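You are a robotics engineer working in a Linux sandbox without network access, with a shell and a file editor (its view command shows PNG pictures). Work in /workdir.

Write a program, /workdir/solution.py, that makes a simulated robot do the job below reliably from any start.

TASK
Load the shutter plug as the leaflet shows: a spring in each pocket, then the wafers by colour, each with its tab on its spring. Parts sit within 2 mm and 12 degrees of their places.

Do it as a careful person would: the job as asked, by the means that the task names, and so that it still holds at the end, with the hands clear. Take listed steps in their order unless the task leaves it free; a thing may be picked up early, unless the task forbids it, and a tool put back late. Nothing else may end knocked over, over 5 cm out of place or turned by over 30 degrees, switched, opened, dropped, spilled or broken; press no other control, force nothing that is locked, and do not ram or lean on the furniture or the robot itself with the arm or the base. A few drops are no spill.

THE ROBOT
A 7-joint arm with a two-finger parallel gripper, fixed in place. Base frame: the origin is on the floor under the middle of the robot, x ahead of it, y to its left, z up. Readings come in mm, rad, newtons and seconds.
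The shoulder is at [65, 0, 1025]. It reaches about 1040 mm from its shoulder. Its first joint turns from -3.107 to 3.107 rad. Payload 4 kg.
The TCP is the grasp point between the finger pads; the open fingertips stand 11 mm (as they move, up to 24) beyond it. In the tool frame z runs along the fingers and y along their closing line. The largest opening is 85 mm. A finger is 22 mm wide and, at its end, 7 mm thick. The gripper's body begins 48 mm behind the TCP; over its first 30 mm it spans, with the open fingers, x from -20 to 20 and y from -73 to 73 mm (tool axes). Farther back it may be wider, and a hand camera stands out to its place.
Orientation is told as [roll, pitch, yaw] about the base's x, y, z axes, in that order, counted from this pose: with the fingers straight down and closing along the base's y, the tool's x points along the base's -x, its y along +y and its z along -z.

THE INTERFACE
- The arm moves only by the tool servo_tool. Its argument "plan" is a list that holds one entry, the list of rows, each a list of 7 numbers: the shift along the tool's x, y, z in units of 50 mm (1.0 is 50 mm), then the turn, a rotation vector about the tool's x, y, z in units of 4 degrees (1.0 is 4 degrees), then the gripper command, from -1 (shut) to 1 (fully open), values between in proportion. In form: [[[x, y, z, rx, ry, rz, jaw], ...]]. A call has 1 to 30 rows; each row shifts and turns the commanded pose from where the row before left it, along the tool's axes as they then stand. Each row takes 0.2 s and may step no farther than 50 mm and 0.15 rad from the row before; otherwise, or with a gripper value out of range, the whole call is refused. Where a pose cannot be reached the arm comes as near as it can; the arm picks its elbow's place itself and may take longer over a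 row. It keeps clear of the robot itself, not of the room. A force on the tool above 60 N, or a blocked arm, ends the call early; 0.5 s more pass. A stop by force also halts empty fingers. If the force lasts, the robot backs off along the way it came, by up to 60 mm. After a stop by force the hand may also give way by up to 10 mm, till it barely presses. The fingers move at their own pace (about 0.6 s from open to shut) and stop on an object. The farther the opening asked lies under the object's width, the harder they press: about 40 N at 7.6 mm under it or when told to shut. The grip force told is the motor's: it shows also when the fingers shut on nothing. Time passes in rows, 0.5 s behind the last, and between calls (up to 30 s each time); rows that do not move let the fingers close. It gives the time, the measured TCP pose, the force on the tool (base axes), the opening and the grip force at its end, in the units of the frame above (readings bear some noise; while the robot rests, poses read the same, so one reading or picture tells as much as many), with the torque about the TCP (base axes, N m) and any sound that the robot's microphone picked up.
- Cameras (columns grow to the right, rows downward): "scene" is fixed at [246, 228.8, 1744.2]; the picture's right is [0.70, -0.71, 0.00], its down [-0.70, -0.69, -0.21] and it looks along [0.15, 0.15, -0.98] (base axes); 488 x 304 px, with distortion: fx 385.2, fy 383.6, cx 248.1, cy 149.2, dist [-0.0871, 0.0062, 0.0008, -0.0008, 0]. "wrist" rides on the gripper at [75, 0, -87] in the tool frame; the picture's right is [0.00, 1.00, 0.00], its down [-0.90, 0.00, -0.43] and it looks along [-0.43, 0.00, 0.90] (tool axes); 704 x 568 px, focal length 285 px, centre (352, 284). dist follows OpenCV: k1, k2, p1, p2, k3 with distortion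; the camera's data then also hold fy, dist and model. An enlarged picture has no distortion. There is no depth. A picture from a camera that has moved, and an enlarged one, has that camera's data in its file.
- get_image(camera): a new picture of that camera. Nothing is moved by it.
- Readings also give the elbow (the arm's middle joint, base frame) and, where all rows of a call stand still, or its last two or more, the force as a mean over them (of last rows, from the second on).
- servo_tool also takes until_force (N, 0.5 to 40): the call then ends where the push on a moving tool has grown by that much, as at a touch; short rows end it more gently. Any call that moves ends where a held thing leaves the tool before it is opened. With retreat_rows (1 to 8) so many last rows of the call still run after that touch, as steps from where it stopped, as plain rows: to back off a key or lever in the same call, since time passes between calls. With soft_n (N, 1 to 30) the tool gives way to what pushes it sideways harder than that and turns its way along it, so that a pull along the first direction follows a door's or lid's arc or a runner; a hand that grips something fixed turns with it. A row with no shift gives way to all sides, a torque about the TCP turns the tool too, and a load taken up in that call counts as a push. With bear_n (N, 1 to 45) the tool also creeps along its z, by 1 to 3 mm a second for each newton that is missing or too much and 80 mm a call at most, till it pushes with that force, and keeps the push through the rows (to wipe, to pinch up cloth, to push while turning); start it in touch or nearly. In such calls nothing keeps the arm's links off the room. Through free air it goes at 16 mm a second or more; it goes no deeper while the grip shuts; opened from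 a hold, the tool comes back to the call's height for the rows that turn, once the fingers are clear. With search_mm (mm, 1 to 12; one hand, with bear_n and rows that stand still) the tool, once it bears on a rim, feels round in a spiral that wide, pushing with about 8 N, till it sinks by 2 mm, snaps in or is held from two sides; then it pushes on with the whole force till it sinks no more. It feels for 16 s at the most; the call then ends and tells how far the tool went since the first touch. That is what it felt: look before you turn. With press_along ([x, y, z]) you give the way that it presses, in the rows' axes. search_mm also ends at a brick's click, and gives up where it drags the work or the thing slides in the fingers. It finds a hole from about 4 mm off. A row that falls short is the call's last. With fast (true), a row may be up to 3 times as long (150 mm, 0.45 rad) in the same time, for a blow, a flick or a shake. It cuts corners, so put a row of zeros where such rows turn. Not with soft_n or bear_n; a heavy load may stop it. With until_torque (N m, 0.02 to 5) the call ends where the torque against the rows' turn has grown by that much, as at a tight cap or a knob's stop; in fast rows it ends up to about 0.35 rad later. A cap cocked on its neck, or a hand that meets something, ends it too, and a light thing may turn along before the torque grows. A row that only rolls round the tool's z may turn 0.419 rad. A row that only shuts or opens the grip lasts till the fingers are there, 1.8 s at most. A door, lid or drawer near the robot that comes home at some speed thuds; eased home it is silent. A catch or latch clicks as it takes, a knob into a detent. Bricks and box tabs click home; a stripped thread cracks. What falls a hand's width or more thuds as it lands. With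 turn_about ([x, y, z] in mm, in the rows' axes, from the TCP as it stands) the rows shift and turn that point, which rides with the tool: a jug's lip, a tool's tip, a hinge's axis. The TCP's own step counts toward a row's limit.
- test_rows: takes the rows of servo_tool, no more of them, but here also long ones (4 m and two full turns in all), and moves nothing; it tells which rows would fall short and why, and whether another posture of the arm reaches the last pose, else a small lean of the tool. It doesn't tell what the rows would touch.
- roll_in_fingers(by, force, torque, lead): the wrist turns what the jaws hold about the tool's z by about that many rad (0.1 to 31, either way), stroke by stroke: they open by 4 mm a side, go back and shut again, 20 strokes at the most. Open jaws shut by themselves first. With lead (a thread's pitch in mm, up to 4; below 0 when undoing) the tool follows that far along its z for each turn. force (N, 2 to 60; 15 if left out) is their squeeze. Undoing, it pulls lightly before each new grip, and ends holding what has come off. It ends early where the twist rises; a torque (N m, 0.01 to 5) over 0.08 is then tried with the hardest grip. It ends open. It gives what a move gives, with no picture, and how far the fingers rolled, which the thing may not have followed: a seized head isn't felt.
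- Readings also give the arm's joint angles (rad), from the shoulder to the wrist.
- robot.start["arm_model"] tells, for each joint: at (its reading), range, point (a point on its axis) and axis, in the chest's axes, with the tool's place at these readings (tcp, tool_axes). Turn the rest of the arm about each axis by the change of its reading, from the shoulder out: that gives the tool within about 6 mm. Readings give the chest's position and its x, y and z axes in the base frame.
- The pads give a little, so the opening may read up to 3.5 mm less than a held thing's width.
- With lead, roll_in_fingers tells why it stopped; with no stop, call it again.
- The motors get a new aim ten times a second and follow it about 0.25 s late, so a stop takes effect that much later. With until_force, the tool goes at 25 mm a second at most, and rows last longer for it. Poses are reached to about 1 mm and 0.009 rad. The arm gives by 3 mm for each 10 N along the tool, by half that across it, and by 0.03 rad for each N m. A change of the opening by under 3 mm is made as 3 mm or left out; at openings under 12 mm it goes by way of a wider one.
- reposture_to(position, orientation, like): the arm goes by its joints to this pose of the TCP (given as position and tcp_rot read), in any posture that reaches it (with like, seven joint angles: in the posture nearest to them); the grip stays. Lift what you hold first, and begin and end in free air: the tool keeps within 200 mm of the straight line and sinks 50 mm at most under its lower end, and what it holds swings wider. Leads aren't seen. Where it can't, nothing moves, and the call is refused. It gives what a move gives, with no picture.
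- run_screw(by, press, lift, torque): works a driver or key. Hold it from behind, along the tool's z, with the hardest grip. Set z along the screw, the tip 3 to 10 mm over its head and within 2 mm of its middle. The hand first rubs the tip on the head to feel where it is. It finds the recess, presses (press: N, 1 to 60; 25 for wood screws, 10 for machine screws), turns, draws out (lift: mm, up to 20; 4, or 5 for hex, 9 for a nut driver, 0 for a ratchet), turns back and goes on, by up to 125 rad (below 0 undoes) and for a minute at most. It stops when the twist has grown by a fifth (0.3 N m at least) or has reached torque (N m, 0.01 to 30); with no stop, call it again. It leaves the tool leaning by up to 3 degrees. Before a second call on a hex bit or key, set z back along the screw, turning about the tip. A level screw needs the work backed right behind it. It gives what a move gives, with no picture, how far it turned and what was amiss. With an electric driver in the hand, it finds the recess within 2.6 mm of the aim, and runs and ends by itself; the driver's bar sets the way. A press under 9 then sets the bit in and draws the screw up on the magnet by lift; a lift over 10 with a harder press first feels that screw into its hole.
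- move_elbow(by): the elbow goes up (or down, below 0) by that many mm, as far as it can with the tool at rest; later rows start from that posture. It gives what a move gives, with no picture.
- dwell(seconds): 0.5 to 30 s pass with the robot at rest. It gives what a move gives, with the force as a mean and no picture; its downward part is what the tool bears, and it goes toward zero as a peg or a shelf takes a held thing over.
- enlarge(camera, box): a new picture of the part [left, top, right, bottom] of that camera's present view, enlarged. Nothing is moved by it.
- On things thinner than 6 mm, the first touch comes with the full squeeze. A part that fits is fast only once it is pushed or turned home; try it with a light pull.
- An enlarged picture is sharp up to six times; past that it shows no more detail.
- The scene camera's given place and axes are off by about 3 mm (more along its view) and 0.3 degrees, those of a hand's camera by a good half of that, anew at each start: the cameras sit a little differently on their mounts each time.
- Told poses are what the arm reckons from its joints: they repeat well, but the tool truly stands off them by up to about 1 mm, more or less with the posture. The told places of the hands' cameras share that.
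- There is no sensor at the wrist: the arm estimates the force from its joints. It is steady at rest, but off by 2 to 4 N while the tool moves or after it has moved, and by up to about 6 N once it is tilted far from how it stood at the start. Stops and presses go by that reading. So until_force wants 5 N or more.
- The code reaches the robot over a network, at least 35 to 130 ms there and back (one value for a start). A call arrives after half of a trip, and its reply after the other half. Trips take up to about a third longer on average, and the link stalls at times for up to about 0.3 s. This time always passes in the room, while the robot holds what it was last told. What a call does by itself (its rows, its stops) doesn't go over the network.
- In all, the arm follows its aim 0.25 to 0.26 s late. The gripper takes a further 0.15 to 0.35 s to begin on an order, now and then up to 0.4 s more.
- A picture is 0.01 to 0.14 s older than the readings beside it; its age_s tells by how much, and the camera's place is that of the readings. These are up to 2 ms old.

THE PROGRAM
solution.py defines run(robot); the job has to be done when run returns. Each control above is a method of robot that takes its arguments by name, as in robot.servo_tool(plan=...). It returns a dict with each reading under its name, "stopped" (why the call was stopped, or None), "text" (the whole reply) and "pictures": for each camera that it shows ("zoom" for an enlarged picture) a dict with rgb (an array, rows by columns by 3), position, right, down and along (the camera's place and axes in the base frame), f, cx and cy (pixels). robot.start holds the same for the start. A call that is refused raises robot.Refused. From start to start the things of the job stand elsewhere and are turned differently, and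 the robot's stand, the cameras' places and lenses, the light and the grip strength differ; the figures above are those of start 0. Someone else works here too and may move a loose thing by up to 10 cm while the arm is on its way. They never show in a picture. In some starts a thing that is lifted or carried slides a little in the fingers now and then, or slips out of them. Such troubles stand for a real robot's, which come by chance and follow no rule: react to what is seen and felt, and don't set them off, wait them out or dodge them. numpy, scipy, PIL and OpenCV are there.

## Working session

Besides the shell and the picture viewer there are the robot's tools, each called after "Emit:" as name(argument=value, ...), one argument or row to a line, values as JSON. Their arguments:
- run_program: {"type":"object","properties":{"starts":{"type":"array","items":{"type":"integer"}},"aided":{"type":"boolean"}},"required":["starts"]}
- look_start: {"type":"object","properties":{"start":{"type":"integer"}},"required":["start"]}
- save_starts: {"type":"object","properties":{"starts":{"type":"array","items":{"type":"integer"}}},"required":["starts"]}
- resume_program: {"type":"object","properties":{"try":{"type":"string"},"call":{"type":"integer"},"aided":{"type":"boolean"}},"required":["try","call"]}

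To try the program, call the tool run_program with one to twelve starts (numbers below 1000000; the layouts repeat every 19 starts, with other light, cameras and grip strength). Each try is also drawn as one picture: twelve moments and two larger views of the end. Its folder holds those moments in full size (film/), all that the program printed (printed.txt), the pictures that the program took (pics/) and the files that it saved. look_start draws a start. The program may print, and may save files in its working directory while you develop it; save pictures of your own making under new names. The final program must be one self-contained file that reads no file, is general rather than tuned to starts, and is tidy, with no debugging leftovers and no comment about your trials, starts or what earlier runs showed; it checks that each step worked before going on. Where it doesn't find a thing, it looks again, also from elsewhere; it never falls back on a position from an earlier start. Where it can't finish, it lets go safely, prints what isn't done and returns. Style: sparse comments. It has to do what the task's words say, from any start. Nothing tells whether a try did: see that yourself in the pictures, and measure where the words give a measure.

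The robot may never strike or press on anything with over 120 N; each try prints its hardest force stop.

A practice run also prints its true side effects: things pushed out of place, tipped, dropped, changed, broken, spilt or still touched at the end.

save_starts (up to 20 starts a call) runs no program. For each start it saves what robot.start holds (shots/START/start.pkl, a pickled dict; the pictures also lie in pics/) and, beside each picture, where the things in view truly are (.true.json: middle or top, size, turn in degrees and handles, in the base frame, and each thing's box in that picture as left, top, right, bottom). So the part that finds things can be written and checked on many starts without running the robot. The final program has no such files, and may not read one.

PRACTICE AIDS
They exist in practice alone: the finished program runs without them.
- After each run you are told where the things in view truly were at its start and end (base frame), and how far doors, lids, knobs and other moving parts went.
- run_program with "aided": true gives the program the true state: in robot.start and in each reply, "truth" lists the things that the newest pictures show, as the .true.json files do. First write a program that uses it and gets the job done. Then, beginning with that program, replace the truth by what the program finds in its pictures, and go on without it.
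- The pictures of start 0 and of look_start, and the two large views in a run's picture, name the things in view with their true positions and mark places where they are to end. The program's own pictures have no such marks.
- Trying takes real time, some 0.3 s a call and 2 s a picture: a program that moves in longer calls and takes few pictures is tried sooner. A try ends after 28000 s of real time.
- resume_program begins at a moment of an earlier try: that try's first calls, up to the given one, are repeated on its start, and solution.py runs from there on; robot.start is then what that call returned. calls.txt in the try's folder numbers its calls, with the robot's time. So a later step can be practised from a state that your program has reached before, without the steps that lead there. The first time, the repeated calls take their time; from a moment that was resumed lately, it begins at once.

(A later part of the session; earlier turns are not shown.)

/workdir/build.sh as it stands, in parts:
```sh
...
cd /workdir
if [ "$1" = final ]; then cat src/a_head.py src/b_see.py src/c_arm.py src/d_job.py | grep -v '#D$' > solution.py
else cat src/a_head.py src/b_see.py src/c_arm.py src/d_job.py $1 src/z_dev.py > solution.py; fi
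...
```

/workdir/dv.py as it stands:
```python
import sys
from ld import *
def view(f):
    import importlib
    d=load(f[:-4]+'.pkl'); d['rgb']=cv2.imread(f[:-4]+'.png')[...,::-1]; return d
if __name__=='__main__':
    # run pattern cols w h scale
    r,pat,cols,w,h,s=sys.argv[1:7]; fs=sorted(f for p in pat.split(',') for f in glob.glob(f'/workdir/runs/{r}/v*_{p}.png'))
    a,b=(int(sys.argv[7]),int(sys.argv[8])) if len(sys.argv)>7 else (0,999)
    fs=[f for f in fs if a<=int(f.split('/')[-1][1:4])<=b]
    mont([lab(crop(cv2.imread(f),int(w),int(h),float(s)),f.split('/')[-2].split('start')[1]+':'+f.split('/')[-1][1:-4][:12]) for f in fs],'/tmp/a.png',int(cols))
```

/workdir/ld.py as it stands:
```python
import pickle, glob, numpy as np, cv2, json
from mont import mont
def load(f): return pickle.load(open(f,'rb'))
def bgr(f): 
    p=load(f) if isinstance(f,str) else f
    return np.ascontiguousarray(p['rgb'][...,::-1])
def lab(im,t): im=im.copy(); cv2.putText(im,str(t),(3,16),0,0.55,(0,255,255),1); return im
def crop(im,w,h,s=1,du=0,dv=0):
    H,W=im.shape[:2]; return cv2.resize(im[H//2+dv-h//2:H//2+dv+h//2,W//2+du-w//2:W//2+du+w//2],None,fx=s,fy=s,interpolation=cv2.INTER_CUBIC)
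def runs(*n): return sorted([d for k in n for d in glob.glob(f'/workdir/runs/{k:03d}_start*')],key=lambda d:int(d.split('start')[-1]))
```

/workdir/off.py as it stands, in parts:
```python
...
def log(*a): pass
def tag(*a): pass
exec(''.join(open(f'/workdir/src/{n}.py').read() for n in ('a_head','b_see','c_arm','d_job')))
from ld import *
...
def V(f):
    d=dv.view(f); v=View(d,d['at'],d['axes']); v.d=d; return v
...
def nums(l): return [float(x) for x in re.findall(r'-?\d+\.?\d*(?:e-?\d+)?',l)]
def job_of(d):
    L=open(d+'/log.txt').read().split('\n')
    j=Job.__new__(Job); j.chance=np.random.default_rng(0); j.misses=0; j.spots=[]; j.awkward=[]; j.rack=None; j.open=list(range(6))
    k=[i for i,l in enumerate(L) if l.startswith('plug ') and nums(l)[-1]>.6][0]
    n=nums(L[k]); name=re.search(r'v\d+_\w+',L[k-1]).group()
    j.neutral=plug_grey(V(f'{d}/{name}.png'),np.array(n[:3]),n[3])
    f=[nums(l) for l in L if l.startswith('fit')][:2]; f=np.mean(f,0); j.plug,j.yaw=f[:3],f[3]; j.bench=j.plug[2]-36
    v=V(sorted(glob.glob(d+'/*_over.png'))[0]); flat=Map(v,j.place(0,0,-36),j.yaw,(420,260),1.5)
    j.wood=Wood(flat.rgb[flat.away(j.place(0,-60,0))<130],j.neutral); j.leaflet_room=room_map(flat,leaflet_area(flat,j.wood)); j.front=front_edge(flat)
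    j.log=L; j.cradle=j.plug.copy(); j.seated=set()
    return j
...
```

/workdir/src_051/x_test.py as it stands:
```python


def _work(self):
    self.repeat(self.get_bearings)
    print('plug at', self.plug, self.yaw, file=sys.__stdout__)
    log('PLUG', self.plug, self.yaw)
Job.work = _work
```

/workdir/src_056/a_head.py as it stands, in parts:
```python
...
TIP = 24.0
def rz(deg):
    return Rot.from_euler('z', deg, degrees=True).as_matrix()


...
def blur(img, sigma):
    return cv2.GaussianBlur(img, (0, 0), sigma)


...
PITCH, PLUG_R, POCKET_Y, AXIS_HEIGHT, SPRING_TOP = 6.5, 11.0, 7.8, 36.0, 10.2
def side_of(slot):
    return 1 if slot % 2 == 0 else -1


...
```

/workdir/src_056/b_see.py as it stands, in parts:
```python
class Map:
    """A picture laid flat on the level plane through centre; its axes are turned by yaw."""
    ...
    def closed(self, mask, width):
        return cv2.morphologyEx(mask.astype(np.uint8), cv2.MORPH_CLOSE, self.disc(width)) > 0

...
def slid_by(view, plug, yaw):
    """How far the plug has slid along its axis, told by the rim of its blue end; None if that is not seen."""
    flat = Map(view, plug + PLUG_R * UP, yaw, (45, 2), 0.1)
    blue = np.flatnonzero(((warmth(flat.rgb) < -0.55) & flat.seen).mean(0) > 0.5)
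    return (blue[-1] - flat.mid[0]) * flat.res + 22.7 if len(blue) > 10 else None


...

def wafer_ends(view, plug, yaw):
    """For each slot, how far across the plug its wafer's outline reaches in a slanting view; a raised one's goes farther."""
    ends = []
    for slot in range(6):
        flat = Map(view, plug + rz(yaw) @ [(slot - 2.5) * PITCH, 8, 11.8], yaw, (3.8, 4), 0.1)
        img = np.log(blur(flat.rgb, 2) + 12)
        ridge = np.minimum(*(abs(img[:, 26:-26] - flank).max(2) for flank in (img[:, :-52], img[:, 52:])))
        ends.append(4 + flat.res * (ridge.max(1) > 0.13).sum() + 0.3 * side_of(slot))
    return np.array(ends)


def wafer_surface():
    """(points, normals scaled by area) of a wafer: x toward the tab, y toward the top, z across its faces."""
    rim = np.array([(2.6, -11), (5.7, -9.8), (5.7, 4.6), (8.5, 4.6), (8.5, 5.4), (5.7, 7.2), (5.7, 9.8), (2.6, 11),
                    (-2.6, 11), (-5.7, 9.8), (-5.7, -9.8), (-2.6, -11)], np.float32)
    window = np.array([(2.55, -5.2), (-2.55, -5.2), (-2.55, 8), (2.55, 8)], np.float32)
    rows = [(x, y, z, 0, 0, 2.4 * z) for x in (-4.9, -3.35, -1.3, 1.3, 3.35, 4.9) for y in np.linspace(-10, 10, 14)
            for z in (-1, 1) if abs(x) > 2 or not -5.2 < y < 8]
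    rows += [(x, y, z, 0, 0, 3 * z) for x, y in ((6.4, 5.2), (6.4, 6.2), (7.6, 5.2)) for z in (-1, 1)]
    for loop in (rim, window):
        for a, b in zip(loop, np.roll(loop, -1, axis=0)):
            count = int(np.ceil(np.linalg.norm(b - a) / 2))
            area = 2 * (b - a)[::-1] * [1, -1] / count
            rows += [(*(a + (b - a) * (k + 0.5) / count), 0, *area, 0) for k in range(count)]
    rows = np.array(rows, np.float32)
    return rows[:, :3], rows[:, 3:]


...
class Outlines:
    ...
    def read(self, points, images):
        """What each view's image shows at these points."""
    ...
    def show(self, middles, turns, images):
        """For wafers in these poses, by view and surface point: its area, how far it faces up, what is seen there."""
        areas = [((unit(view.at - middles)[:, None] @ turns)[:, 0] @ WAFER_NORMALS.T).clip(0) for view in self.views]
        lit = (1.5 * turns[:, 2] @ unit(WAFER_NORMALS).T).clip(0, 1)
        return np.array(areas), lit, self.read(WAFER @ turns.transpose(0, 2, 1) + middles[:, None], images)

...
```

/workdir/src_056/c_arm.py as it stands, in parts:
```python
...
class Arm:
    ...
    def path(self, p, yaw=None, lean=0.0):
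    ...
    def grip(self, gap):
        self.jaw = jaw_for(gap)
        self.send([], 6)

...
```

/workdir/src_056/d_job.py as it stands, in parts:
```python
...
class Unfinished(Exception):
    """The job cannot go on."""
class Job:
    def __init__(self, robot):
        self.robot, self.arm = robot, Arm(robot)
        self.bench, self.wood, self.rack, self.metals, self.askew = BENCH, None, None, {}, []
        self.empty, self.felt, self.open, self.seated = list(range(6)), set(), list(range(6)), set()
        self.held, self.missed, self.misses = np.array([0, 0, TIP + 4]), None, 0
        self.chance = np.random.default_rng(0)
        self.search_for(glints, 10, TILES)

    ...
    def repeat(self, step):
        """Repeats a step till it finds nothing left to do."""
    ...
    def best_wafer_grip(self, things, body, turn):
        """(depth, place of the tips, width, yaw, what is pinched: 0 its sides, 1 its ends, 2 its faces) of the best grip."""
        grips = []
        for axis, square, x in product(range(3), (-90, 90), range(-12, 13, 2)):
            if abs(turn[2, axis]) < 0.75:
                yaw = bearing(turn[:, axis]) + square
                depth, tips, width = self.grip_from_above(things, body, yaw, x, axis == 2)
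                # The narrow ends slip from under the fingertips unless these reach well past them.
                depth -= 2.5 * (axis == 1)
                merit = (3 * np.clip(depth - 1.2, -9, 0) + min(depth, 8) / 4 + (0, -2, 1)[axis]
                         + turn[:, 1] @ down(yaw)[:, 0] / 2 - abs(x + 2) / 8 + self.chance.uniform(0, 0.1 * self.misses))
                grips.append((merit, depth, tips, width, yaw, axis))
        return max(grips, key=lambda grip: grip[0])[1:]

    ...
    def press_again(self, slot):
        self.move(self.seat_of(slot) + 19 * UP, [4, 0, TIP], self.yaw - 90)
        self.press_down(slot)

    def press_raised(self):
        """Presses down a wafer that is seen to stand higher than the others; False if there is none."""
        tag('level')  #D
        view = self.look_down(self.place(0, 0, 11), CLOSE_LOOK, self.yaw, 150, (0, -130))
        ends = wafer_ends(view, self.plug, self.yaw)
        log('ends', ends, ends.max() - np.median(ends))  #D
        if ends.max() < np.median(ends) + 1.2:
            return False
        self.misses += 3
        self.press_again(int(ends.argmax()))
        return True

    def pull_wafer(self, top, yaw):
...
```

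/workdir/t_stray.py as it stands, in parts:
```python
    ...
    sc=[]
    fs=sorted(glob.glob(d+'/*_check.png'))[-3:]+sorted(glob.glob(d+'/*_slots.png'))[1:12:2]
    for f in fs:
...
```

View /tmp/e.png

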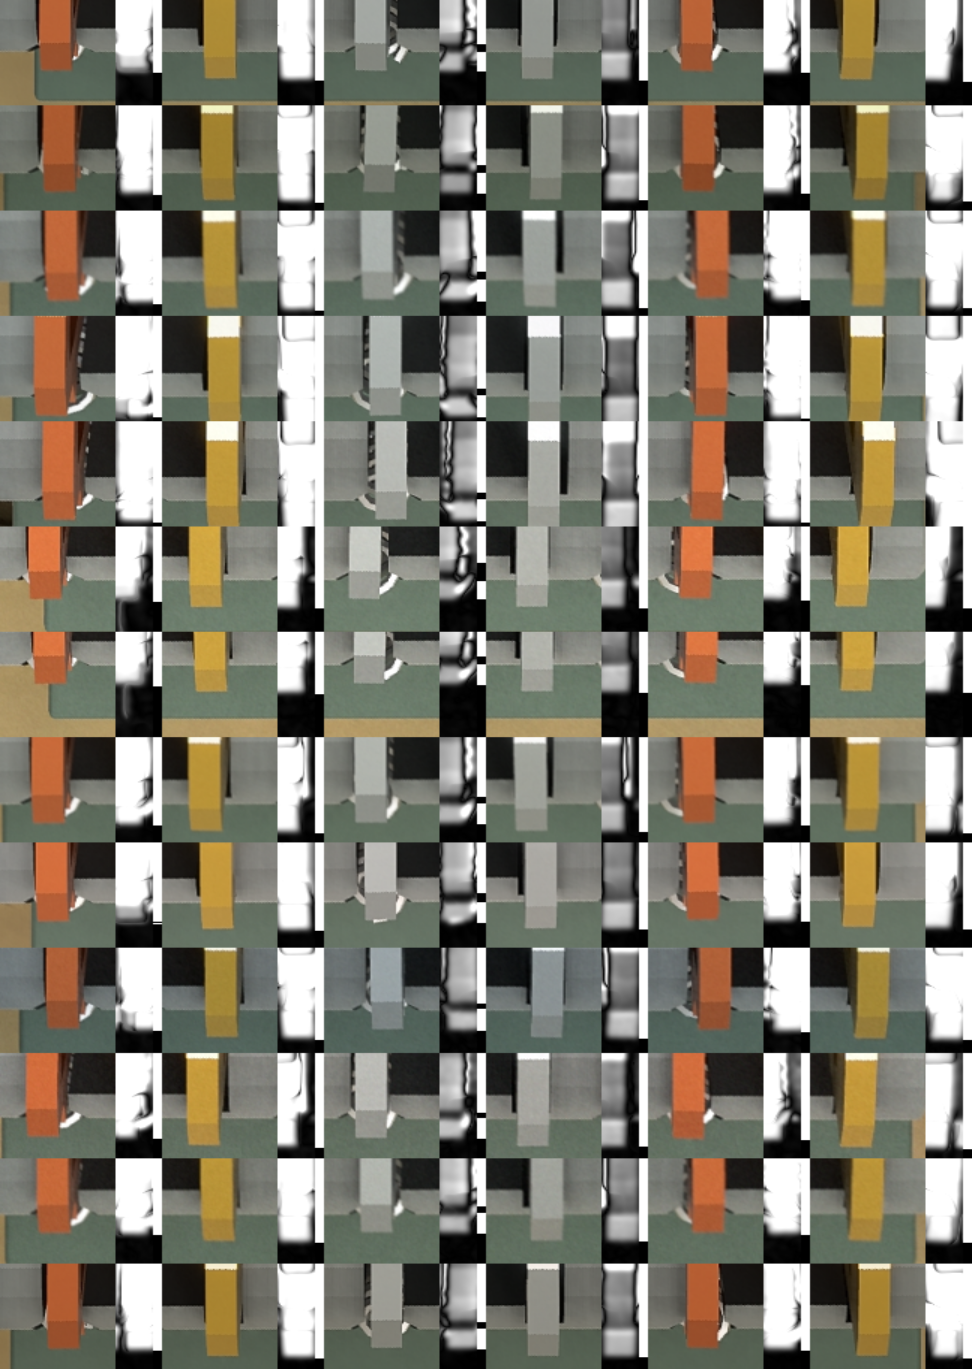

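```bash
cd /workdir && cat > /tmp/e1.py <<'E'
import sys; sys.path.insert(0,'/workdir')
from off import *
def ends2(view, plug, yaw, show=None):
    ends = []
    for slot in range(6):
        flat = Map(view, plug + rz(yaw) @ [(slot - 2.5) * PITCH, 8, 11.8], yaw, (3.8, 4), 0.1)
        img = np.log(blur(flat.rgb, 2) + 12)
        ridge = np.minimum(*(abs(img[:, 26:-26] - flank).max(2) for flank in (img[:, :-52], img[:, 52:])))
        shows = cv2.erode(ridge, np.ones((1, 9)), borderValue=0).max(1, keepdims=True) > 0.13
        ends.append(4 + flat.res * np.append(flat.closed(shows, 1.2), False).argmin() + 0.3 * side_of(slot))
        if show is not None: show.append(np.hstack([flat.rgb[...,::-1], np.repeat((ridge*500).clip(0,255)[...,None],3,2), np.repeat(np.repeat((255*shows)[:,:,None],3,2),6,1)]))
    return np.array(ends)
rows=[]
for d in sorted(glob.glob('/workdir/runs/057_*')):
    L=open(d+'/log.txt').read().split('\n')
    f=np.mean([nums(l) for l in L if l.startswith('fit')][-2:],0); yaw=f[3]
    for p in sorted(glob.glob(d+'/*_level.png'))[:1]:
        w=V([q for q in sorted(glob.glob(d+'/*_slots.png')) if q<p][-1]); plug=f[:3]+slid_by(w,f[:3],yaw)*rz(yaw)[:,0]
        v=V(p)
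        s=[]; e0=wafer_ends(v,plug,yaw); e=ends2(v,plug,yaw,s); rows.append(np.hstack(s))
        print(d[-3:],e0,e,round(e.max()-np.median(e),2))
for p in sorted(glob.glob('/workdir/runs/055*/*_s1[24]*.png')):
    s=[]; e=ends2(V(p),np.array([459.55, 353.75, 776.15]), -44.84,s); rows.append(np.hstack(s)); print(p[-14:],e,round(e.max()-np.median(e),2))
cv2.imwrite('/tmp/e.png',cv2.resize(np.vstack(rows).astype(np.uint8),None,fx=1.5,fy=1.))
E
python3 /tmp/e1.py
```

```text
155 [5.5 5.5 5.4 5.4 5.5 5.5] [5.5 5.5 5.4 5.4 5.5 5.5] 0.0
156 [6.3 6.3 6.  6.2 6.3 7.2] [6.3 6.3 6.2 6.2 6.2 6.3] 0.05
157 [6.1 6.1 5.9 5.9 5.9 5.9] [6.1 6.  5.9 5.9 5.9 5.9] 0.2
158 [6.1 6.  5.9 5.9 6.  6. ] [6.  6.  5.9 5.9 6.  5.9] 0.05
159 [7.7 7.6 7.8 8.3 8.4 9.1] [6.9 6.8 6.7 6.8 6.8 6.8] 0.1
160 [7.8 5.5 5.4 5.4 5.5 5.5] [5.5 5.5 5.3 5.4 5.4 5.3] 0.1
161 [7.2 7.2 7.  7.1 7.2 7.1] [7.2 7.2 7.  7.1 7.2 7.1] 0.05
162 [6.5 6.6 6.7 6.5 6.4 6.4] [6.6 6.6 4.3 6.4 6.4 6.4] 0.2
163 [5.9 6.  5.9 5.9 6.  6.1] [5.9 5.9 5.9 5.9 6.  6. ] 0.1
164 [6.  6.1 6.  6.  6.2 6.2] [6.  6.  6.  6.  6.1 6.2] 0.2
165 [6.  6.  5.8 5.9 6.  6. ] [6.  6.  5.8 5.9 6.  6. ] 0.0
166 [6.3 6.2 6.1 6.1 6.2 6.2] [6.3 6.2 6.1 6.1 6.2 6.2] 0.1
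/v002_s120.png [6.4 6.3 4.3 6.1 6.1 9.2] 3.0
/v003_s141.png [5.8 5.8 5.7 5.6 5.7 9. ] 3.25
/v007_s120.png [6.3 6.2 6.  6.  6.  6.1] 0.25
/v008_s141.png [6.1 6.  5.9 5.9 5.9 5.9] 0.2
```

View /tmp/e.png

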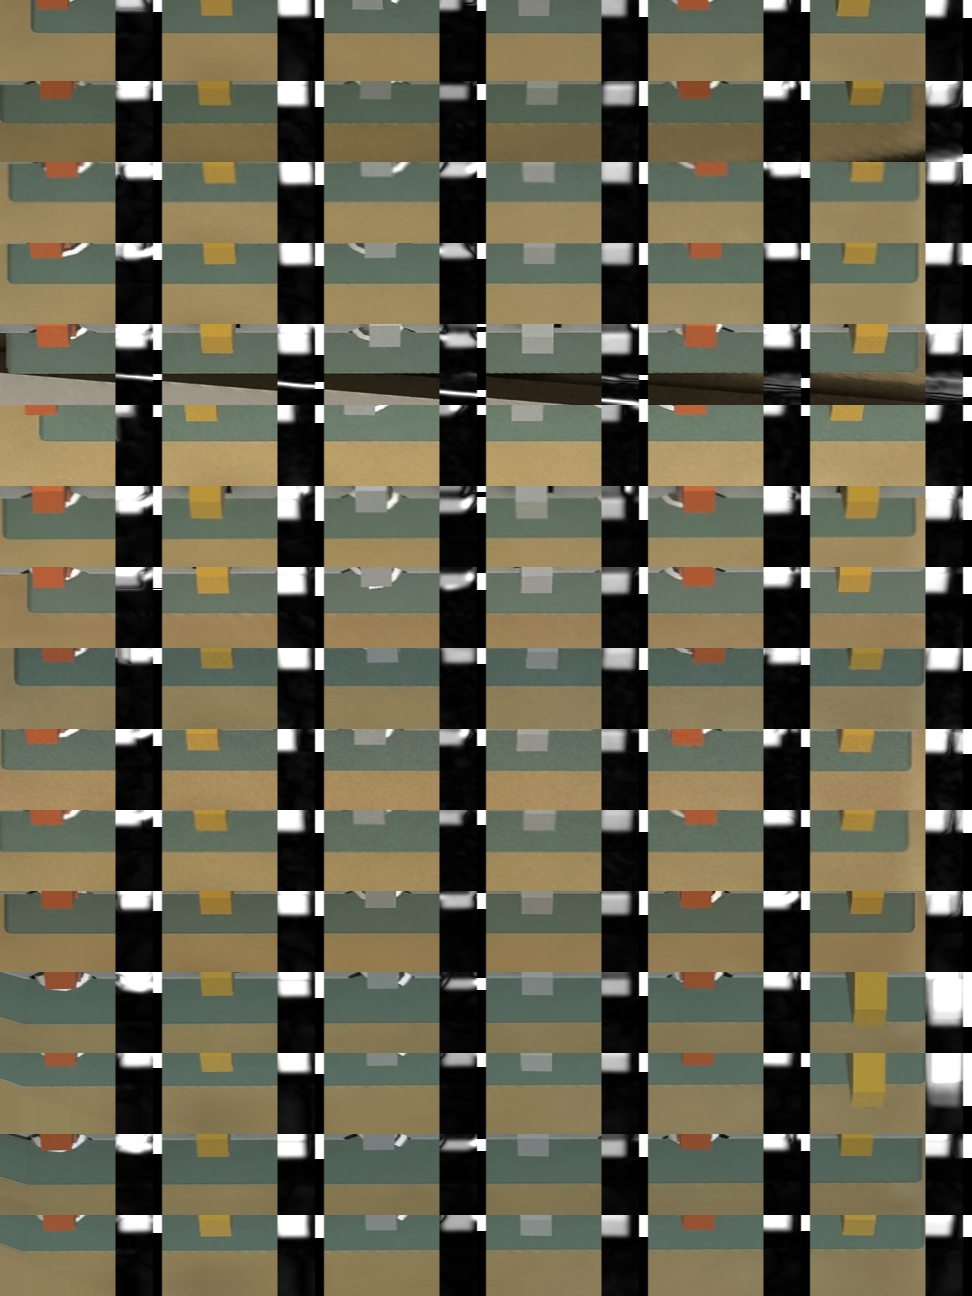

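```bash
cd /workdir && python3 - <<'E'
p='src/b_see.py'; s=open(p).read()
old=s[s.index('def wafer_ends'):s.index('def wafer_surface')]
new='''def wafer_ends(view, plug, yaw):
    """By slot, how far across the plug its wafer's outline reaches in a slanting view: the higher, the farther."""
    ends = []
    for slot in range(6):
        flat = Map(view, plug + rz(yaw) @ [(slot - 2.5) * PITCH, 8, 11.8], yaw, (3.8, 4), 0.1)
        img = np.log(blur(flat.rgb, 2) + 12)
        ridge = np.minimum(*(abs(img[:, 26:-26] - flank).max(2) for flank in (img[:, :-52], img[:, 52:])))
        shows = cv2.erode(ridge, np.ones((1, 9)), borderValue=0).max(1, keepdims=True) > 0.13
        ends.append(flat.res * np.append(flat.closed(shows, 1.2), False).argmin() + 0.3 * side_of(slot))
    return np.array(ends)


'''
s=s.replace(old,new); open(p,'w').write(s)
p='src/d_job.py'; s=open(p).read()
s=s.replace('''        self.misses += 3
        self.press_again(int(ends.argmax()))
        return True
''','''        slot = int(ends.argmax())
        self.seated.discard(slot)
        self.presses += 1
        if self.presses > 4:
            raise Unfinished('a wafer stays too high')
        self.press_again(slot)
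        return True
''')
s=s.replace("self.held, self.missed, self.misses = np.array([0, 0, TIP + 4]), None, 0","self.held, self.missed, self.misses, self.presses = np.array([0, 0, TIP + 4]), None, 0, 0")
s=s.replace('''"""(depth, place of the tips, width, yaw, what is pinched: 0 its sides, 1 its ends, 2 its faces) of the best grip."""''','''"""The best grip: (depth, place of the tips, width, yaw, pinched parts: 0 sides, 1 ends, 2 faces)."""''')
open(p,'w').write(s)
E
grep -n -A70 "MISSED" runs/057_start164/log.txt | grep -vE "lower|touch|slot [0-9] 0\.|slid|pockets" | cut -c1-200 | head -110
```

```text
233:MISSED stopped in row 4: the held thing left the tool; the commanded pose is now the measured one [576.4 206.2 840.1] 0.0 [0.45, 0.777, 0.131, 1.389, -0.112, 0.983, 0.724]
234-   STOP 473.7 stopped in row 4: the held thing left the tool; the commanded pose is now the measured one [576.4, 206.2, 840.1] 0.0
235-      [v051_missed t=475.3]
236-      [v052_tile t=477.3]
237-spot [ 189.8 -151.4  -28. ]
238-spot [ 196.36 -136.95  -28.  ]
239-spot [211.2  -79.82 -28.  ]
240-spot [152.12 -97.65 -28.  ]
241-spot [ 47.52 -23.43 -28.  ]
242-      [v053_slots t=479.9]
244-slot 0 1.549091 1.5659511
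245-slot 1 1.6155977 1.5775025
250-tabs [('copper', True), ('brass', True), None, None, None, None]
252-      [v054_three t=482.3]
253-      [v055_three t=484.1]
254-      [v056_three t=486.1]
255-pose [151.29 -95.86  23.65] [ 0.33  0.94 -0.02] 0.9003772391025655 302 brass
256-sunk True True
257-      [v057_three t=489.2]
258-      [v058_three t=491.0]
259-      [v059_three t=493.0]
260-pose [204.52 -78.54  23.85] [ 0.15  0.99 -0.07] 0.8392664185792493 58 steel
261-sunk True False
262-      [v060_three t=496.2]
263-      [v061_three t=498.0]
264-      [v062_three t=500.0]
265-pose [ 193.69 -146.81    2.49] [-0.07  0.02  1.  ] 0.9786327391669364 550 steel
266-sunk False True
267-      [v063_over t=504.0]
268-shift 2.1239867200509934 [ 2.24  0.   -1.52] 14.187409907372198 -153.21470750046424 0
274-      [v064_flat t=518.5]
275-flat held 13.9 [ 0.57 -0.56 -1.33] tilt 88.76987127071915 -2.2078654624970895
280-laid [ 0.49  0.33 -0.14] 13.9
281-      [v065_prop t=546.0]
286-      [v066_prop t=565.6]
287-regrip [-0.94  0.08 -0.87] 13.9
288-      [v067_prop t=568.0]
289-   STOP 569.8 stopped in row 6: the held thing left the tool; the commanded pose is now the measured one [483.2, 400.0, 778.7] 8.4
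290-Trying again: stopped in row 6: the held thing left the tool; the commanded pose is now the measured one
291:MISSED stopped in row 6: the held thing left the tool; the commanded pose is now the measured one [483.2 400.  778.7] 8.4 [0.965, 0.976, -0.007, 1.281, 0.494, 1.023, 1.1]
292-   STOP 569.8 stopped in row 6: the held thing left the tool; the commanded pose is now the measured one [483.2, 400.0, 778.7] 8.4
293-      [v068_missed t=571.4]
294-      [v069_tile t=575.8]
295-spot [  1.42  -0.33 -28.  ]
296-spot [  4.72  16.93 -28.  ]
297-spot [-46.65  -0.69 -28.  ]
298-spot [ 21.06  16.42 -28.  ]
299-spot [ 13.52 -14.83 -28.  ]
300-spot [ -2.35 -15.72 -28.  ]
301-spot [-62.52  -0.18 -28.  ]
302-spot [ 19.85  -0.14 -28.  ]
303-spot [-11.15  16.5  -28.  ]
304-spot [ 29.38 -14.4  -28.  ]
305-spot [-14.45   0.17 -28.  ]
306-      [v070_slots t=578.2]
308-slot 0 1.5803633 1.5622967
309-slot 1 1.613482 1.5857873
314-tabs [('copper', True), ('brass', True), None, None, None, None]
316-      [v071_three t=580.0]
317-      [v072_three t=581.8]
318-      [v073_three t=583.8]
319-pose [-53.13  -0.99   9.4 ] [0.05 0.   1.  ] 0.9806089329701385 1044 steel
320-sunk False True
321-      [v074_over t=588.1]
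322-shift 2.028489091096162 [-7.56  9.38 -1.27] 14.18134336849982 -46.31754006119121 0
327-      [v075_flat t=608.9]
328-flat held 13.9 [ 0.26  0.17 -0.34] tilt 89.65265953099647 -12.163048375055356
329-      [v076_down t=622.8]
334-set down [ 0.54  0.58 -0.18]
335-      [v077_three t=637.5]
336-      [v078_three t=639.3]
337-      [v079_three t=641.3]
338-pose [   0.48 -102.24    1.97] [-0.08  0.02  1.  ] 0.984394690283607 1130 steel
339-sunk False True
340-shift 2.094050454498529 [ 0.77 -2.1  -1.54] 14.181481139479018 -223.2778976007798 0
346-      [v080_flat t=664.3]
347-flat held 13.9 [ 0.14 -0.25 -0.68] tilt 88.86784379013494 -1.9286465492629157
352-laid [ 0.07 -0.25 -0.04] 13.9
353-      [v081_prop t=693.9]
358-      [v082_prop t=710.9]
359-regrip [-1.86  0.34 -1.4 ] 13.9
360-      [v083_prop t=713.3]
361-      [v084_down t=727.2]
```

```bash
cd /workdir && grep -l "meet the robot" runs/*/log.txt | head -20; head -12 runs/051_start151/log.txt | cut -c1-250; cat runs/056_start151/log.txt | head -20 | cut -c1-250; cat src/x_test.py; python3 - <<'E'
import pickle,glob,numpy as np
for f in sorted(glob.glob('/workdir/shots/*/start.pkl'))[:80]:
    s=pickle.load(open(f,'rb')); print(f.split('/')[-2], s['position'], s['tcp_rot'], s['joint angles'])
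E
```

```text
runs/056_start151/log.txt
astray [  28.5  390.5 1090.5] [ 447.26  519.49 1040.  ] [1.606, 0.194, -0.054, 1.497, 0.012, 1.452, 1.255] [0.2, 0.0, -0.2]
Trying again: the arm did not get there
MISSED the arm did not get there [  28.5  390.5 1090.5] 0.0 [1.606, 0.194, -0.054, 1.497, 0.012, 1.452, 1.255]
      [v001_missed t=4.9]
mount [ 78.14   1.23 -90.85] 0.9764705882352941
      [v002_find_plug t=12.2]
      [v003_find_plug t=12.2]
plug [458.23 495.07 775.62] -45.170944952175596 0.9941002949852508
      [v004_plug t=17.0]
fit (array([458.86, 495.34, 776.81]), -45.15979895772288, 0.9754098360655737)
      [v005_plug t=18.3]
fit (array([458.93, 495.66, 776.81]), -45.15292734774932, 0.9426229508196722)
ROWS [[-0.58  0.18  0.07  0.    0.    1.98 -1.  ]
 [-0.56  0.26  0.07  0.    0.    1.98 -1.  ]
 [-0.51  0.33  0.07  0.    0.    2.   -1.  ]
 [-0.46  0.4   0.07  0.    0.    1.98 -1.  ]
 [-0.4   0.46  0.07  0.    0.    1.98 -1.  ]
 [-0.34  0.51  0.07  0.    0.    1.98 -1.  ]
 [-0.26  0.55  0.07  0.    0.    1.98 -1.  ]
 [-0.18  0.58  0.07  0.    0.    1.98 -1.  ]
 [-0.1   0.6   0.07  0.    0.    2.   -1.  ]
 [-0.02  0.61  0.07  0.    0.    1.98 -1.  ]
 [ 0.07  0.61  0.07  0.    0.    1.98 -1.  ]
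 [ 0.15  0.59  0.07  0.    0.    1.98 -1.  ]
 [ 0.23  0.57  0.07  0.    0.    1.98 -1.  ]
 [ 0.31  0.53  0.07  0.    0.    2.   -1.  ]
 [ 0.38  0.48  0.07  0.    0.    1.98 -1.  ]
 [ 0.44  0.43  0.07  0.    0.    1.98 -1.  ]]
TEXT t: 1.6
position: [28.4, 390.4, 1090.4]
tcp_rot: [-0.004, 0.0, -0.229]
contact_force: [1.0, -0.2, 0.9]


_send = Arm.send
def _send2(self, rows, hold=2):
    log('ROWS', np.array(rows))
    _send(self, rows, hold)
    log('TEXT', self.reply['text'])
Arm.send = _send2
def _work(self):
    self.repeat(self.find_plug)
Job.work = _work
0 [46.4, 373.8, 1092.8] [0.002, 0.0, 0.0] [1.593, 0.147, -0.012, 1.548, 0.002, 1.445, 1.536]
1 [243.3, 390.2, 1019.3] [0.0, 0.0, 0.0] [1.114, 0.319, -0.021, 1.562, 0.007, 1.262, 2.007]
10 [115.7, 357.5, 1088.1] [0.0, -0.002, 0.0] [1.414, 0.12, -0.002, 1.593, 0.002, 1.428, 1.726]
11 [86.0, 366.5, 1084.1] [0.001, 0.0, 0.002] [1.491, 0.134, -0.007, 1.59, 0.002, 1.415, 1.646]
12 [256.0, 382.1, 1075.4] [0.0, 0.0, 0.0] [1.059, 0.286, -0.049, 1.424, 0.014, 1.431, 2.033]
13 [240.2, 401.8, 1060.4] [-0.002, 0.0, 0.0] [1.121, 0.318, -0.035, 1.428, 0.01, 1.396, 1.986]
137 [423.2, 180.8, 1057.5] [0.0, 0.0, 0.0] [0.007, 0.291, -0.606, 1.534, 0.168, 1.368, 2.515]
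14 [215.3, 406.3, 1048.6] [-0.002, 0.0, 0.001] [1.166, 0.311, -0.051, 1.477, 0.016, 1.356, 1.925]
15 [452.9, 78.8, 1112.7] [0.0, 0.0, 0.0] [-0.567, 0.407, -1.171, 1.384, 0.374, 1.592, 2.578]
16 [446.8, 309.7, 1039.3] [0.0, 0.0, 0.0] [0.616, 0.461, -0.093, 1.283, 0.042, 1.4, 2.435]
17 [395.9, 233.5, 1107.8] [0.0, 0.0, 0.0] [0.45, 0.237, -0.204, 1.391, 0.049, 1.517, 2.491]
18 [515.9, 55.7, 1040.1] [0.0, 0.0, 0.0] [-0.524, 0.611, -1.152, 1.393, 0.555, 1.487, 2.541]
2 [463.6, 10.2, 1114.1] [0.002, -0.002, -0.002] [2.248, -0.644, 1.473, 1.426, 0.651, 1.742, 2.473]
3 [150.7, 434.7, 1010.8] [0.002, 0.0, 0.0] [1.337, 0.354, -0.037, 1.538, 0.014, 1.248, 1.766]
300 [261.7, 377.3, 1048.1] [-0.002, 0.002, -0.002] [1.079, 0.295, 0.003, 1.501, -0.002, 1.349, 2.065]
301 [395.9, 290.7, 1067.5] [0.0, 0.0, 0.0] [0.653, 0.325, -0.084, 1.396, 0.026, 1.421, 2.407]
302 [428.9, 122.6, 1070.9] [0.0, 0.0, 0.0] [-0.508, 0.408, -1.208, 1.539, 0.384, 1.457, 2.428]
303 [453.3, 77.2, 1113.3] [0.0, 0.0, 0.0] [-0.567, 0.403, -1.164, 1.382, 0.368, 1.592, 2.585]
304 [447.8, 103.1, 1088.7] [0.0, 0.0, 0.0] [-0.525, 0.433, -1.199, 1.452, 0.401, 1.529, 2.484]
305 [444.1, 30.6, 1060.6] [0.0, 0.002, 0.0] [2.251, -0.728, 1.398, 1.627, 0.716, 1.646, 2.293]
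306 [186.8, 401.4, 1069.6] [0.0, 0.0, 0.0] [1.257, 0.267, -0.005, 1.47, 0.002, 1.405, 1.878]
307 [343.4, 305.8, 1052.4] [0.0, 0.0, 0.0] [0.81, 0.265, -0.012, 1.527, 0.003, 1.349, 2.318]
308 [375.5, 265.5, 1080.4] [0.0, 0.0, 0.0] [0.496, 0.257, -0.267, 1.459, 0.066, 1.435, 2.377]
309 [445.6, 113.1, 1015.2] [0.0, 0.0, 0.0] [-0.283, 0.349, -0.771, 1.644, 0.253, 1.251, 2.604]
310 [357.4, 310.4, 1028.4] [0.0, 0.0, 0.0] [0.707, 0.316, -0.133, 1.541, 0.042, 1.29, 2.297]
311 [411.9, 204.6, 1098.9] [0.002, 0.0, -0.002] [0.113, 0.271, -0.555, 1.415, 0.14, 1.496, 2.477]
312 [350.1, 276.3, 1109.6] [0.0, -0.002, 0.0] [0.707, 0.208, -0.066, 1.419, 0.014, 1.513, 2.368]
313 [259.8, 351.2, 1112.3] [0.0, 0.0, 0.0] [1.075, 0.215, 0.031, 1.4, -0.007, 1.527, 2.098]
314 [443.1, 122.4, 1102.3] [0.0, 0.0, 0.0] [-0.478, 0.44, -1.227, 1.41, 0.412, 1.573, 2.426]
315 [289.3, 333.8, 1020.4] [0.0, 0.0, 0.0] [0.977, 0.258, 0.016, 1.642, -0.003, 1.241, 2.18]
316 [474.6, -69.8, 1059.8] [0.0, 0.002, 0.0] [0.272, 0.291, 0.602, 1.511, -0.166, 1.391, -2.801]
317 [419.3, 276.7, 1068.8] [0.0, 0.0, 0.0] [0.545, 0.353, -0.162, 1.36, 0.056, 1.435, 2.438]
318 [322.2, 327.6, 1035.5] [0.0, 0.0, 0.0] [0.855, 0.283, -0.051, 1.559, 0.014, 1.3, 2.234]
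319 [444.1, 312.9, 1070.4] [0.0, -0.002, 0.0] [0.606, 0.454, -0.129, 1.197, 0.058, 1.494, 2.416]
320 [114.4, 445.6, 1049.0] [0.0, 0.0, -0.002] [1.401, 0.344, -0.066, 1.429, 0.023, 1.37, 1.672]
321 [359.7, 286.3, 1020.9] [0.0, 0.0, 0.0] [0.689, 0.283, -0.093, 1.607, 0.026, 1.251, 2.354]
322 [413.4, 200.5, 1059.5] [-0.002, 0.0, 0.0] [0.052, 0.295, -0.621, 1.525, 0.175, 1.377, 2.454]
323 [424.5, 176.5, 1054.4] [0.0, 0.0, 0.0] [-0.005, 0.293, -0.609, 1.543, 0.169, 1.36, 2.524]
324 [191.3, 418.7, 1006.6] [0.0, 0.0, 0.002] [1.258, 0.346, -0.007, 1.566, 0.002, 1.23, 1.878]
325 [335.2, 315.6, 1091.0] [0.0, 0.0, -0.002] [0.845, 0.255, -0.009, 1.417, 0.002, 1.47, 2.288]
326 [220.0, 404.0, 1023.8] [0.0, 0.0, 0.0] [1.15, 0.325, -0.056, 1.539, 0.019, 1.278, 1.934]
327 [234.1, 396.1, 1034.1] [0.002, -0.001, 0.002] [1.145, 0.311, -0.014, 1.524, 0.005, 1.306, 1.984]
328 [460.0, -11.5, 1083.4] [0.0, -0.002, -0.002] [2.192, -0.742, 1.388, 1.525, 0.738, 1.728, 2.412]
329 [106.5, 360.7, 1090.1] [0.0, 0.0, 0.0] [1.435, 0.126, -0.003, 1.581, 0.0, 1.435, 1.702]
330 [89.7, 417.7, 1044.3] [0.0, 0.0, 0.0] [1.482, 0.274, -0.021, 1.541, 0.005, 1.326, 1.639]
331 [537.5, 79.8, 1013.9] [0.0, 0.0, 0.0] [-0.372, 0.618, -0.96, 1.367, 0.501, 1.41, 2.566]
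332 [434.7, 330.1, 1066.7] [0.0, 0.0, 0.0] [0.661, 0.461, -0.099, 1.194, 0.045, 1.489, 2.388]
333 [168.4, 447.4, 1059.9] [-0.002, 0.0, -0.002] [1.34, 0.365, 0.014, 1.361, -0.005, 1.419, 1.815]
334 [462.7, 196.4, 1056.5] [0.0, 0.0, 0.0] [0.051, 0.4, -0.607, 1.398, 0.227, 1.414, 2.485]
335 [250.1, 386.2, 1033.7] [0.002, 0.0, -0.005] [1.11, 0.305, 0.0, 1.531, 0.0, 1.304, 2.028]
336 [311.8, 316.1, 1074.1] [0.002, 0.0, 0.002] [0.88, 0.225, -0.019, 1.51, 0.003, 1.405, 2.244]
337 [438.3, 137.4, 1100.8] [0.0, 0.002, 0.0] [-0.424, 0.426, -1.189, 1.412, 0.393, 1.564, 2.407]
338 [541.3, -51.3, 1008.3] [0.0, -0.002, 0.0] [0.365, 0.513, 0.773, 1.424, -0.36, 1.347, -2.719]
339 [439.3, 94.5, 1115.6] [0.004, 0.002, -0.002] [-0.592, 0.428, -1.29, 1.403, 0.407, 1.609, 2.485]
340 [270.9, 372.0, 1087.3] [0.0, 0.0, 0.0] [1.03, 0.276, -0.03, 1.4, 0.009, 1.466, 2.08]
341 [456.3, 56.2, 1050.7] [0.0, 0.0, 0.0] [-0.621, 0.422, -1.117, 1.557, 0.384, 1.401, 2.616]
342 [10.9, 376.5, 1109.2] [-0.002, -0.002, 0.004] [1.679, 0.161, -0.024, 1.48, 0.005, 1.503, 1.442]
343 [58.4, 371.5, 1073.8] [0.0, 0.0, 0.0] [1.566, 0.15, -0.007, 1.606, 0.002, 1.388, 1.569]
344 [520.0, 158.0, 1085.9] [0.0, -0.002, 0.0] [-0.089, 0.522, -0.766, 1.171, 0.354, 1.576, 2.538]
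345 [395.6, 234.7, 1106.9] [0.002, -0.002, 0.0] [0.45, 0.237, -0.209, 1.395, 0.049, 1.513, 2.485]
346 [234.0, 396.3, 1016.6] [0.002, -0.002, -0.002] [1.107, 0.325, -0.065, 1.564, 0.023, 1.253, 1.965]
347 [76.6, 368.5, 1097.5] [0.0, 0.0, 0.0] [1.497, 0.136, -0.03, 1.546, 0.003, 1.461, 1.614]
348 [459.4, 16.1, 1081.6] [0.0, 0.0, 0.0] [-0.812, 0.675, -1.604, 1.475, 0.679, 1.665, 2.416]
349 [489.9, 136.0, 1064.1] [0.002, 0.0, -0.002] [-0.208, 0.452, -0.817, 1.365, 0.325, 1.463, 2.548]
350 [452.9, 247.8, 1060.1] [0.0, 0.0, 0.0] [0.323, 0.401, -0.367, 1.337, 0.141, 1.429, 2.459]
351 [156.4, 342.2, 1100.0] [0.0, 0.0, -0.001] [1.292, 0.103, -0.002, 1.576, 0.0, 1.463, 1.85]
352 [104.9, 447.4, 1065.7] [0.002, 0.0, 0.0] [1.545, 0.333, 0.112, 1.388, -0.037, 1.421, 1.709]
353 [283.7, 363.5, 1114.3] [0.0, 0.0, 0.0] [1.038, 0.271, 0.033, 1.321, -0.009, 1.55, 2.135]
354 [457.7, -42.5, 1051.0] [0.0, 0.0, -0.001] [2.114, -0.789, 1.393, 1.611, 0.778, 1.669, 2.443]
355 [306.5, 342.5, 1072.7] [0.0, 0.001, 0.002] [0.941, 0.269, -0.003, 1.457, 0.0, 1.417, 2.199]
356 [382.6, 181.4, 1064.3] [0.002, -0.002, 0.0] [-0.07, 0.209, -0.712, 1.618, 0.14, 1.365, 2.482]
357 [321.0, 329.2, 1024.9] [0.0, 0.0, 0.0] [0.878, 0.29, -0.026, 1.583, 0.009, 1.269, 2.236]
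358 [385.3, 250.8, 1115.6] [0.002, 0.0, 0.0] [0.571, 0.236, -0.11, 1.367, 0.024, 1.541, 2.463]
4 [149.6, 434.7, 1077.6] [0.0, 0.0, 0.0] [1.4, 0.318, 0.051, 1.372, -0.016, 1.452, 1.792]
5 [481.2, 252.6, 1032.9] [0.0, -0.002, -0.002] [0.293, 0.483, -0.407, 1.309, 0.188, 1.386, 2.449]
6 [186.2, 420.5, 1063.4] [0.0, 0.0, 0.0] [1.272, 0.312, -0.007, 1.426, 0.002, 1.403, 1.864]
7 [101.2, 440.5, 1079.2] [0.002, 0.0, 0.0] [1.503, 0.312, 0.042, 1.375, -0.014, 1.454, 1.679]
8 [143.3, 347.6, 1114.9] [0.0, 0.0, 0.0] [1.323, 0.105, -0.01, 1.527, 0.002, 1.51, 1.81]
9 [51.8, 372.7, 1094.3] [0.0, 0.0, -0.002] [1.569, 0.145, -0.023, 1.546, 0.003, 1.45, 1.546]
```

```bash
cd /workdir && sed -n 17,75p runs/056_start151/log.txt | cut -c1-400; ./build.sh src/x_test.py
```

```text
TEXT t: 1.6
position: [28.4, 390.4, 1090.4]
tcp_rot: [-0.004, 0.0, -0.229]
contact_force: [1.0, -0.2, 0.9]
wrist_torque: [-0.06, 0.07, 0.03]
finger_gap: 0.0
grasp_force: 23.0
joint angles: [1.609, 0.194, -0.047, 1.497, 0.007, 1.454, 1.257]
elbow: [62.0, 81.0, 1438.1]
out of reach, approached as far as the arm can: row 2 (row 2: the arm would meet the robot's body; short by 10.0 mm and 0.052 rad)
joints allow a turn about the tool's z of: [3.665, 0.0]
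chest position: [-0.0, -0.0, 1024.9]
chest axes: [[1.0, 0.0, 0.0], [0.0, 1.0, 0.0], [0.0, 0.0, 1.0]]
ROWS []
TEXT t: 3.1
position: [28.4, 390.5, 1090.3]
tcp_rot: [-0.004, 0.0, -0.229]
contact_force: [1.0, -0.2, 1.0]
mean force: [0.97, -0.2, 0.9]
wrist_torque: [-0.06, 0.05, 0.02]
finger_gap: 0.0
grasp_force: 22.9
joint angles: [1.609, 0.194, -0.047, 1.497, 0.007, 1.454, 1.257]
elbow: [62.0, 81.0, 1438.1]
joints allow a turn about the tool's z of: [3.665, 0.0]
chest position: [-0.0, -0.0, 1024.9]
chest axes: [[1.0, 0.0, 0.0], [0.0, 1.0, 0.0], [0.0, 0.0, 1.0]]
astray [  28.4  390.5 1090.3] [ 447.26  519.49 1040.  ] [1.609, 0.194, -0.047, 1.497, 0.007, 1.454, 1.257] [1.0, -0.2, 1.0]
Trying again: the arm did not get there
MISSED the arm did not get there [  28.4  390.5 1090.3] 0.0 [1.609, 0.194, -0.047, 1.497, 0.007, 1.454, 1.257]
ROWS [[ 0.  -0.  -0.5  0.   0.   0.  -1. ]]
TEXT t: 5.4
position: [28.1, 390.4, 1115.4]
tcp_rot: [-0.004, 0.0, -0.229]
contact_force: [-1.4, -0.8, 1.8]
mean force: [-1.11, -0.98, 2.19]
wrist_torque: [0.08, -0.49, -0.06]
finger_gap: 0.0
grasp_force: 23.6
joint angles: [1.782, 0.185, 0.171, 1.429, -0.033, 1.532, 1.299]
elbow: [49.0, 78.1, 1438.1]
joints allow a turn about the tool's z of: [1.571, -0.698]
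chest position: [-0.0, -0.0, 1024.9]
chest axes: [[1.0, 0.0, 0.0], [0.0, 1.0, 0.0], [0.0, 0.0, 1.0]]
      [v001_missed t=5.4]
ROWS [[-0.5   0.29  0.1  -0.    0.    1.9  -1.  ]
 [-0.46  0.36  0.1  -0.    0.03  1.88 -1.  ]
 [-0.41  0.42  0.1  -0.   -0.    1.9  -1.  ]
 [-0.35  0.47  0.1  -0.03  0.    1.9  -1.  ]
 [-0.29  0.51  0.1   0.    0.    1.9  -1.  ]
 [-0.22  0.54  0.1   0.    0.    1.88 -1.  ]
 [-0.15  0.57  0.1   0.    0.03  1.9  -1.  ]
 [-0.07  0.58  0.1  -0.   -0.    1.9  -1.  ]
 [ 0.01  0.59  0.1  -0.   -0.    1.88 -1.  ]
 [ 0.08  0.58  0.1  -0.03  0.    1.9  -1.  ]
 [ 0.16  0.56  0.1   0.    0.    1.9  -1.  ]
 [ 0.23  0.54  0.1   0.    0.    1.9  -1.  ]
 [ 0.3   0.5   0.1   0.    0.    1.88 -1.  ]
 [ 0.37  0.46  0.1  -0.    0.    1.9  -1.  ]
1808 solution.py
```

Emit:
run_program(
  starts=[342,343,347,330,329,351],
)

```text
start 342: the program ran to its end; ended at 11 s after 10 calls; force stops 0; side effects: none; picture: runs/058_start342/film.png
truly, at the start (base frame, mm): 
truly, at the end (base frame, mm): copper wafer middle [648.0, 185.0, 763.0], turned -56.0 degrees; brass wafer middle [585.0, 278.0, 763.0], turned -56.0 degrees; steel wafer middle [617.0, 232.0, 763.0], turned -56.0 degrees; steel wafer middle [601.0, 255.0, 763.0], turned -56.0 degrees; copper wafer middle [632.0, 209.0, 763.0], turned -56.0 degrees; brass wafer middle [570.0, 302.0, 763.0], turned -56.0 degrees; shutter plug middle [460.0, 424.0, 776.0], turned -45.0 degrees; leaflet middle [679.0, 510.0, 873.0], turned -48.0 degrees; spring holder middle [318.0, 523.0, 750.0], turned -45.0 degrees; wafer holder middle [608.0, 243.0, 749.0], turned -56.0 degrees

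start 343: the program ran to its end; ended at 11 s after 10 calls; force stops 0; side effects: none; picture: runs/058_start343/film.png
truly, at the start (base frame, mm): spring holder middle [318.0, 523.0, 750.0], turned -45.0 degrees
truly, at the end (base frame, mm): copper wafer middle [538.0, 178.0, 763.0], turned -65.0 degrees; brass wafer middle [490.0, 280.0, 763.0], turned -65.0 degrees; steel wafer middle [514.0, 229.0, 763.0], turned -65.0 degrees; steel wafer middle [502.0, 254.0, 763.0], turned -65.0 degrees; wafer spring middle [336.0, 443.0, 746.0], turned 169.0 degrees; copper wafer middle [526.0, 204.0, 763.0], turned -65.0 degrees; wafer spring middle [379.0, 397.0, 746.0], turned -85.0 degrees; brass wafer middle [478.0, 305.0, 763.0], turned -65.0 degrees; shutter plug middle [460.0, 424.0, 776.0], turned -45.0 degrees; leaflet middle [656.0, 551.0, 873.0], turned -28.0 degrees; wafer holder middle [507.0, 241.0, 749.0], turned -65.0 degrees; spring holder middle [318.0, 523.0, 750.0], turned -45.0 degrees

start 347: the program ran to its end; ended at 11 s after 10 calls; force stops 0; side effects: none; picture: runs/058_start347/film.png
truly, at the start (base frame, mm): 
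truly, at the end (base frame, mm): copper wafer middle [696.0, 278.0, 763.0], turned -23.0 degrees; brass wafer middle [593.0, 322.0, 763.0], turned -23.0 degrees; steel wafer middle [645.0, 300.0, 763.0], turned -23.0 degrees; steel wafer middle [619.0, 311.0, 763.0], turned -23.0 degrees; copper wafer middle [671.0, 289.0, 763.0], turned -23.0 degrees; brass wafer middle [568.0, 333.0, 763.0], turned -23.0 degrees; shutter plug middle [566.0, 460.0, 776.0], turned -45.0 degrees; spring holder middle [424.0, 559.0, 750.0], turned -45.0 degrees; wafer holder middle [632.0, 305.0, 749.0], turned -23.0 degrees; leaflet middle [748.0, 660.0, 873.0], turned -43.0 degrees

start 330: the program ran to its end; ended at 31 s after 22 calls; force stops 0; side effects: none; picture: runs/058_start330/film.png
truly, at the start (base frame, mm): copper wafer middle [476.0, 252.0, 763.0], turned -48.0 degrees; brass wafer middle [401.0, 335.0, 763.0], turned -48.0 degrees; steel wafer middle [438.0, 293.0, 763.0], turned -48.0 degrees; steel wafer middle [420.0, 314.0, 763.0], turned -48.0 degrees; copper wafer middle [457.0, 272.0, 763.0], turned -48.0 degrees; brass wafer middle [382.0, 356.0, 763.0], turned -48.0 degrees; spring holder middle [354.0, 559.0, 750.0], turned -45.0 degrees
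truly, at the end (base frame, mm): copper wafer middle [476.0, 252.0, 763.0], turned -48.0 degrees; brass wafer middle [401.0, 335.0, 763.0], turned -48.0 degrees; wafer spring middle [310.0, 523.0, 746.0], turned 176.0 degrees; steel wafer middle [438.0, 293.0, 763.0], turned -48.0 degrees; wafer spring middle [371.0, 441.0, 746.0], turned -25.0 degrees; steel wafer middle [420.0, 314.0, 763.0], turned -48.0 degrees; copper wafer middle [457.0, 272.0, 763.0], turned -48.0 degrees; wafer spring middle [418.0, 431.0, 746.0], turned 28.0 degrees; brass wafer middle [382.0, 356.0, 763.0], turned -48.0 degrees; shutter plug middle [495.0, 460.0, 776.0], turned -45.0 degrees; leaflet middle [669.0, 514.0, 873.0], turned -38.0 degrees; spring holder middle [354.0, 559.0, 750.0], turned -45.0 degrees; wafer holder middle [428.0, 303.0, 749.0], turned -48.0 degrees

start 329: the program ran to its end; ended at 13 s after 10 calls; force stops 0; side effects: none; picture: runs/058_start329/film.png
truly, at the start (base frame, mm): copper wafer middle [577.0, 134.0, 763.0], turned -61.0 degrees; brass wafer middle [522.0, 232.0, 763.0], turned -61.0 degrees; steel wafer middle [550.0, 183.0, 763.0], turned -61.0 degrees; steel wafer middle [536.0, 207.0, 763.0], turned -61.0 degrees
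truly, at the end (base frame, mm): copper wafer middle [577.0, 134.0, 763.0], turned -61.0 degrees; brass wafer middle [522.0, 232.0, 763.0], turned -61.0 degrees; steel wafer middle [550.0, 183.0, 763.0], turned -61.0 degrees; steel wafer middle [536.0, 207.0, 763.0], turned -61.0 degrees; wafer spring middle [458.0, 412.0, 746.0], turned -56.0 degrees; copper wafer middle [564.0, 159.0, 763.0], turned -61.0 degrees; brass wafer middle [509.0, 256.0, 763.0], turned -61.0 degrees; shutter plug middle [601.0, 354.0, 776.0], turned -45.0 degrees; spring holder middle [460.0, 453.0, 750.0], turned -45.0 degrees; leaflet middle [763.0, 583.0, 873.0], turned -38.0 degrees; wafer holder middle [542.0, 194.0, 749.0], turned -61.0 degrees

start 351: the program ran to its end; ended at 24 s after 30 calls; force stops 0; side effects: none; picture: runs/058_start351/film.png
truly, at the start (base frame, mm): brass wafer middle [458.0, 339.0, 763.0], turned -39.0 degrees; steel wafer middle [480.0, 321.0, 763.0], turned -39.0 degrees; copper wafer middle [524.0, 286.0, 763.0], turned -39.0 degrees; brass wafer middle [437.0, 356.0, 763.0], turned -39.0 degrees
truly, at the end (base frame, mm): copper wafer middle [546.0, 269.0, 763.0], turned -39.0 degrees; brass wafer middle [458.0, 339.0, 763.0], turned -39.0 degrees; wafer spring middle [293.0, 503.0, 746.0], turned -50.0 degrees; steel wafer middle [502.0, 304.0, 763.0], turned -39.0 degrees; steel wafer middle [480.0, 321.0, 763.0], turned -39.0 degrees; copper wafer middle [524.0, 286.0, 763.0], turned -39.0 degrees; brass wafer middle [437.0, 356.0, 763.0], turned -39.0 degrees; spring holder middle [354.0, 559.0, 750.0], turned -45.0 degrees; shutter plug middle [495.0, 460.0, 776.0], turned -45.0 degrees; leaflet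 middle [571.0, 711.0, 873.0], turned -45.0 degrees
```

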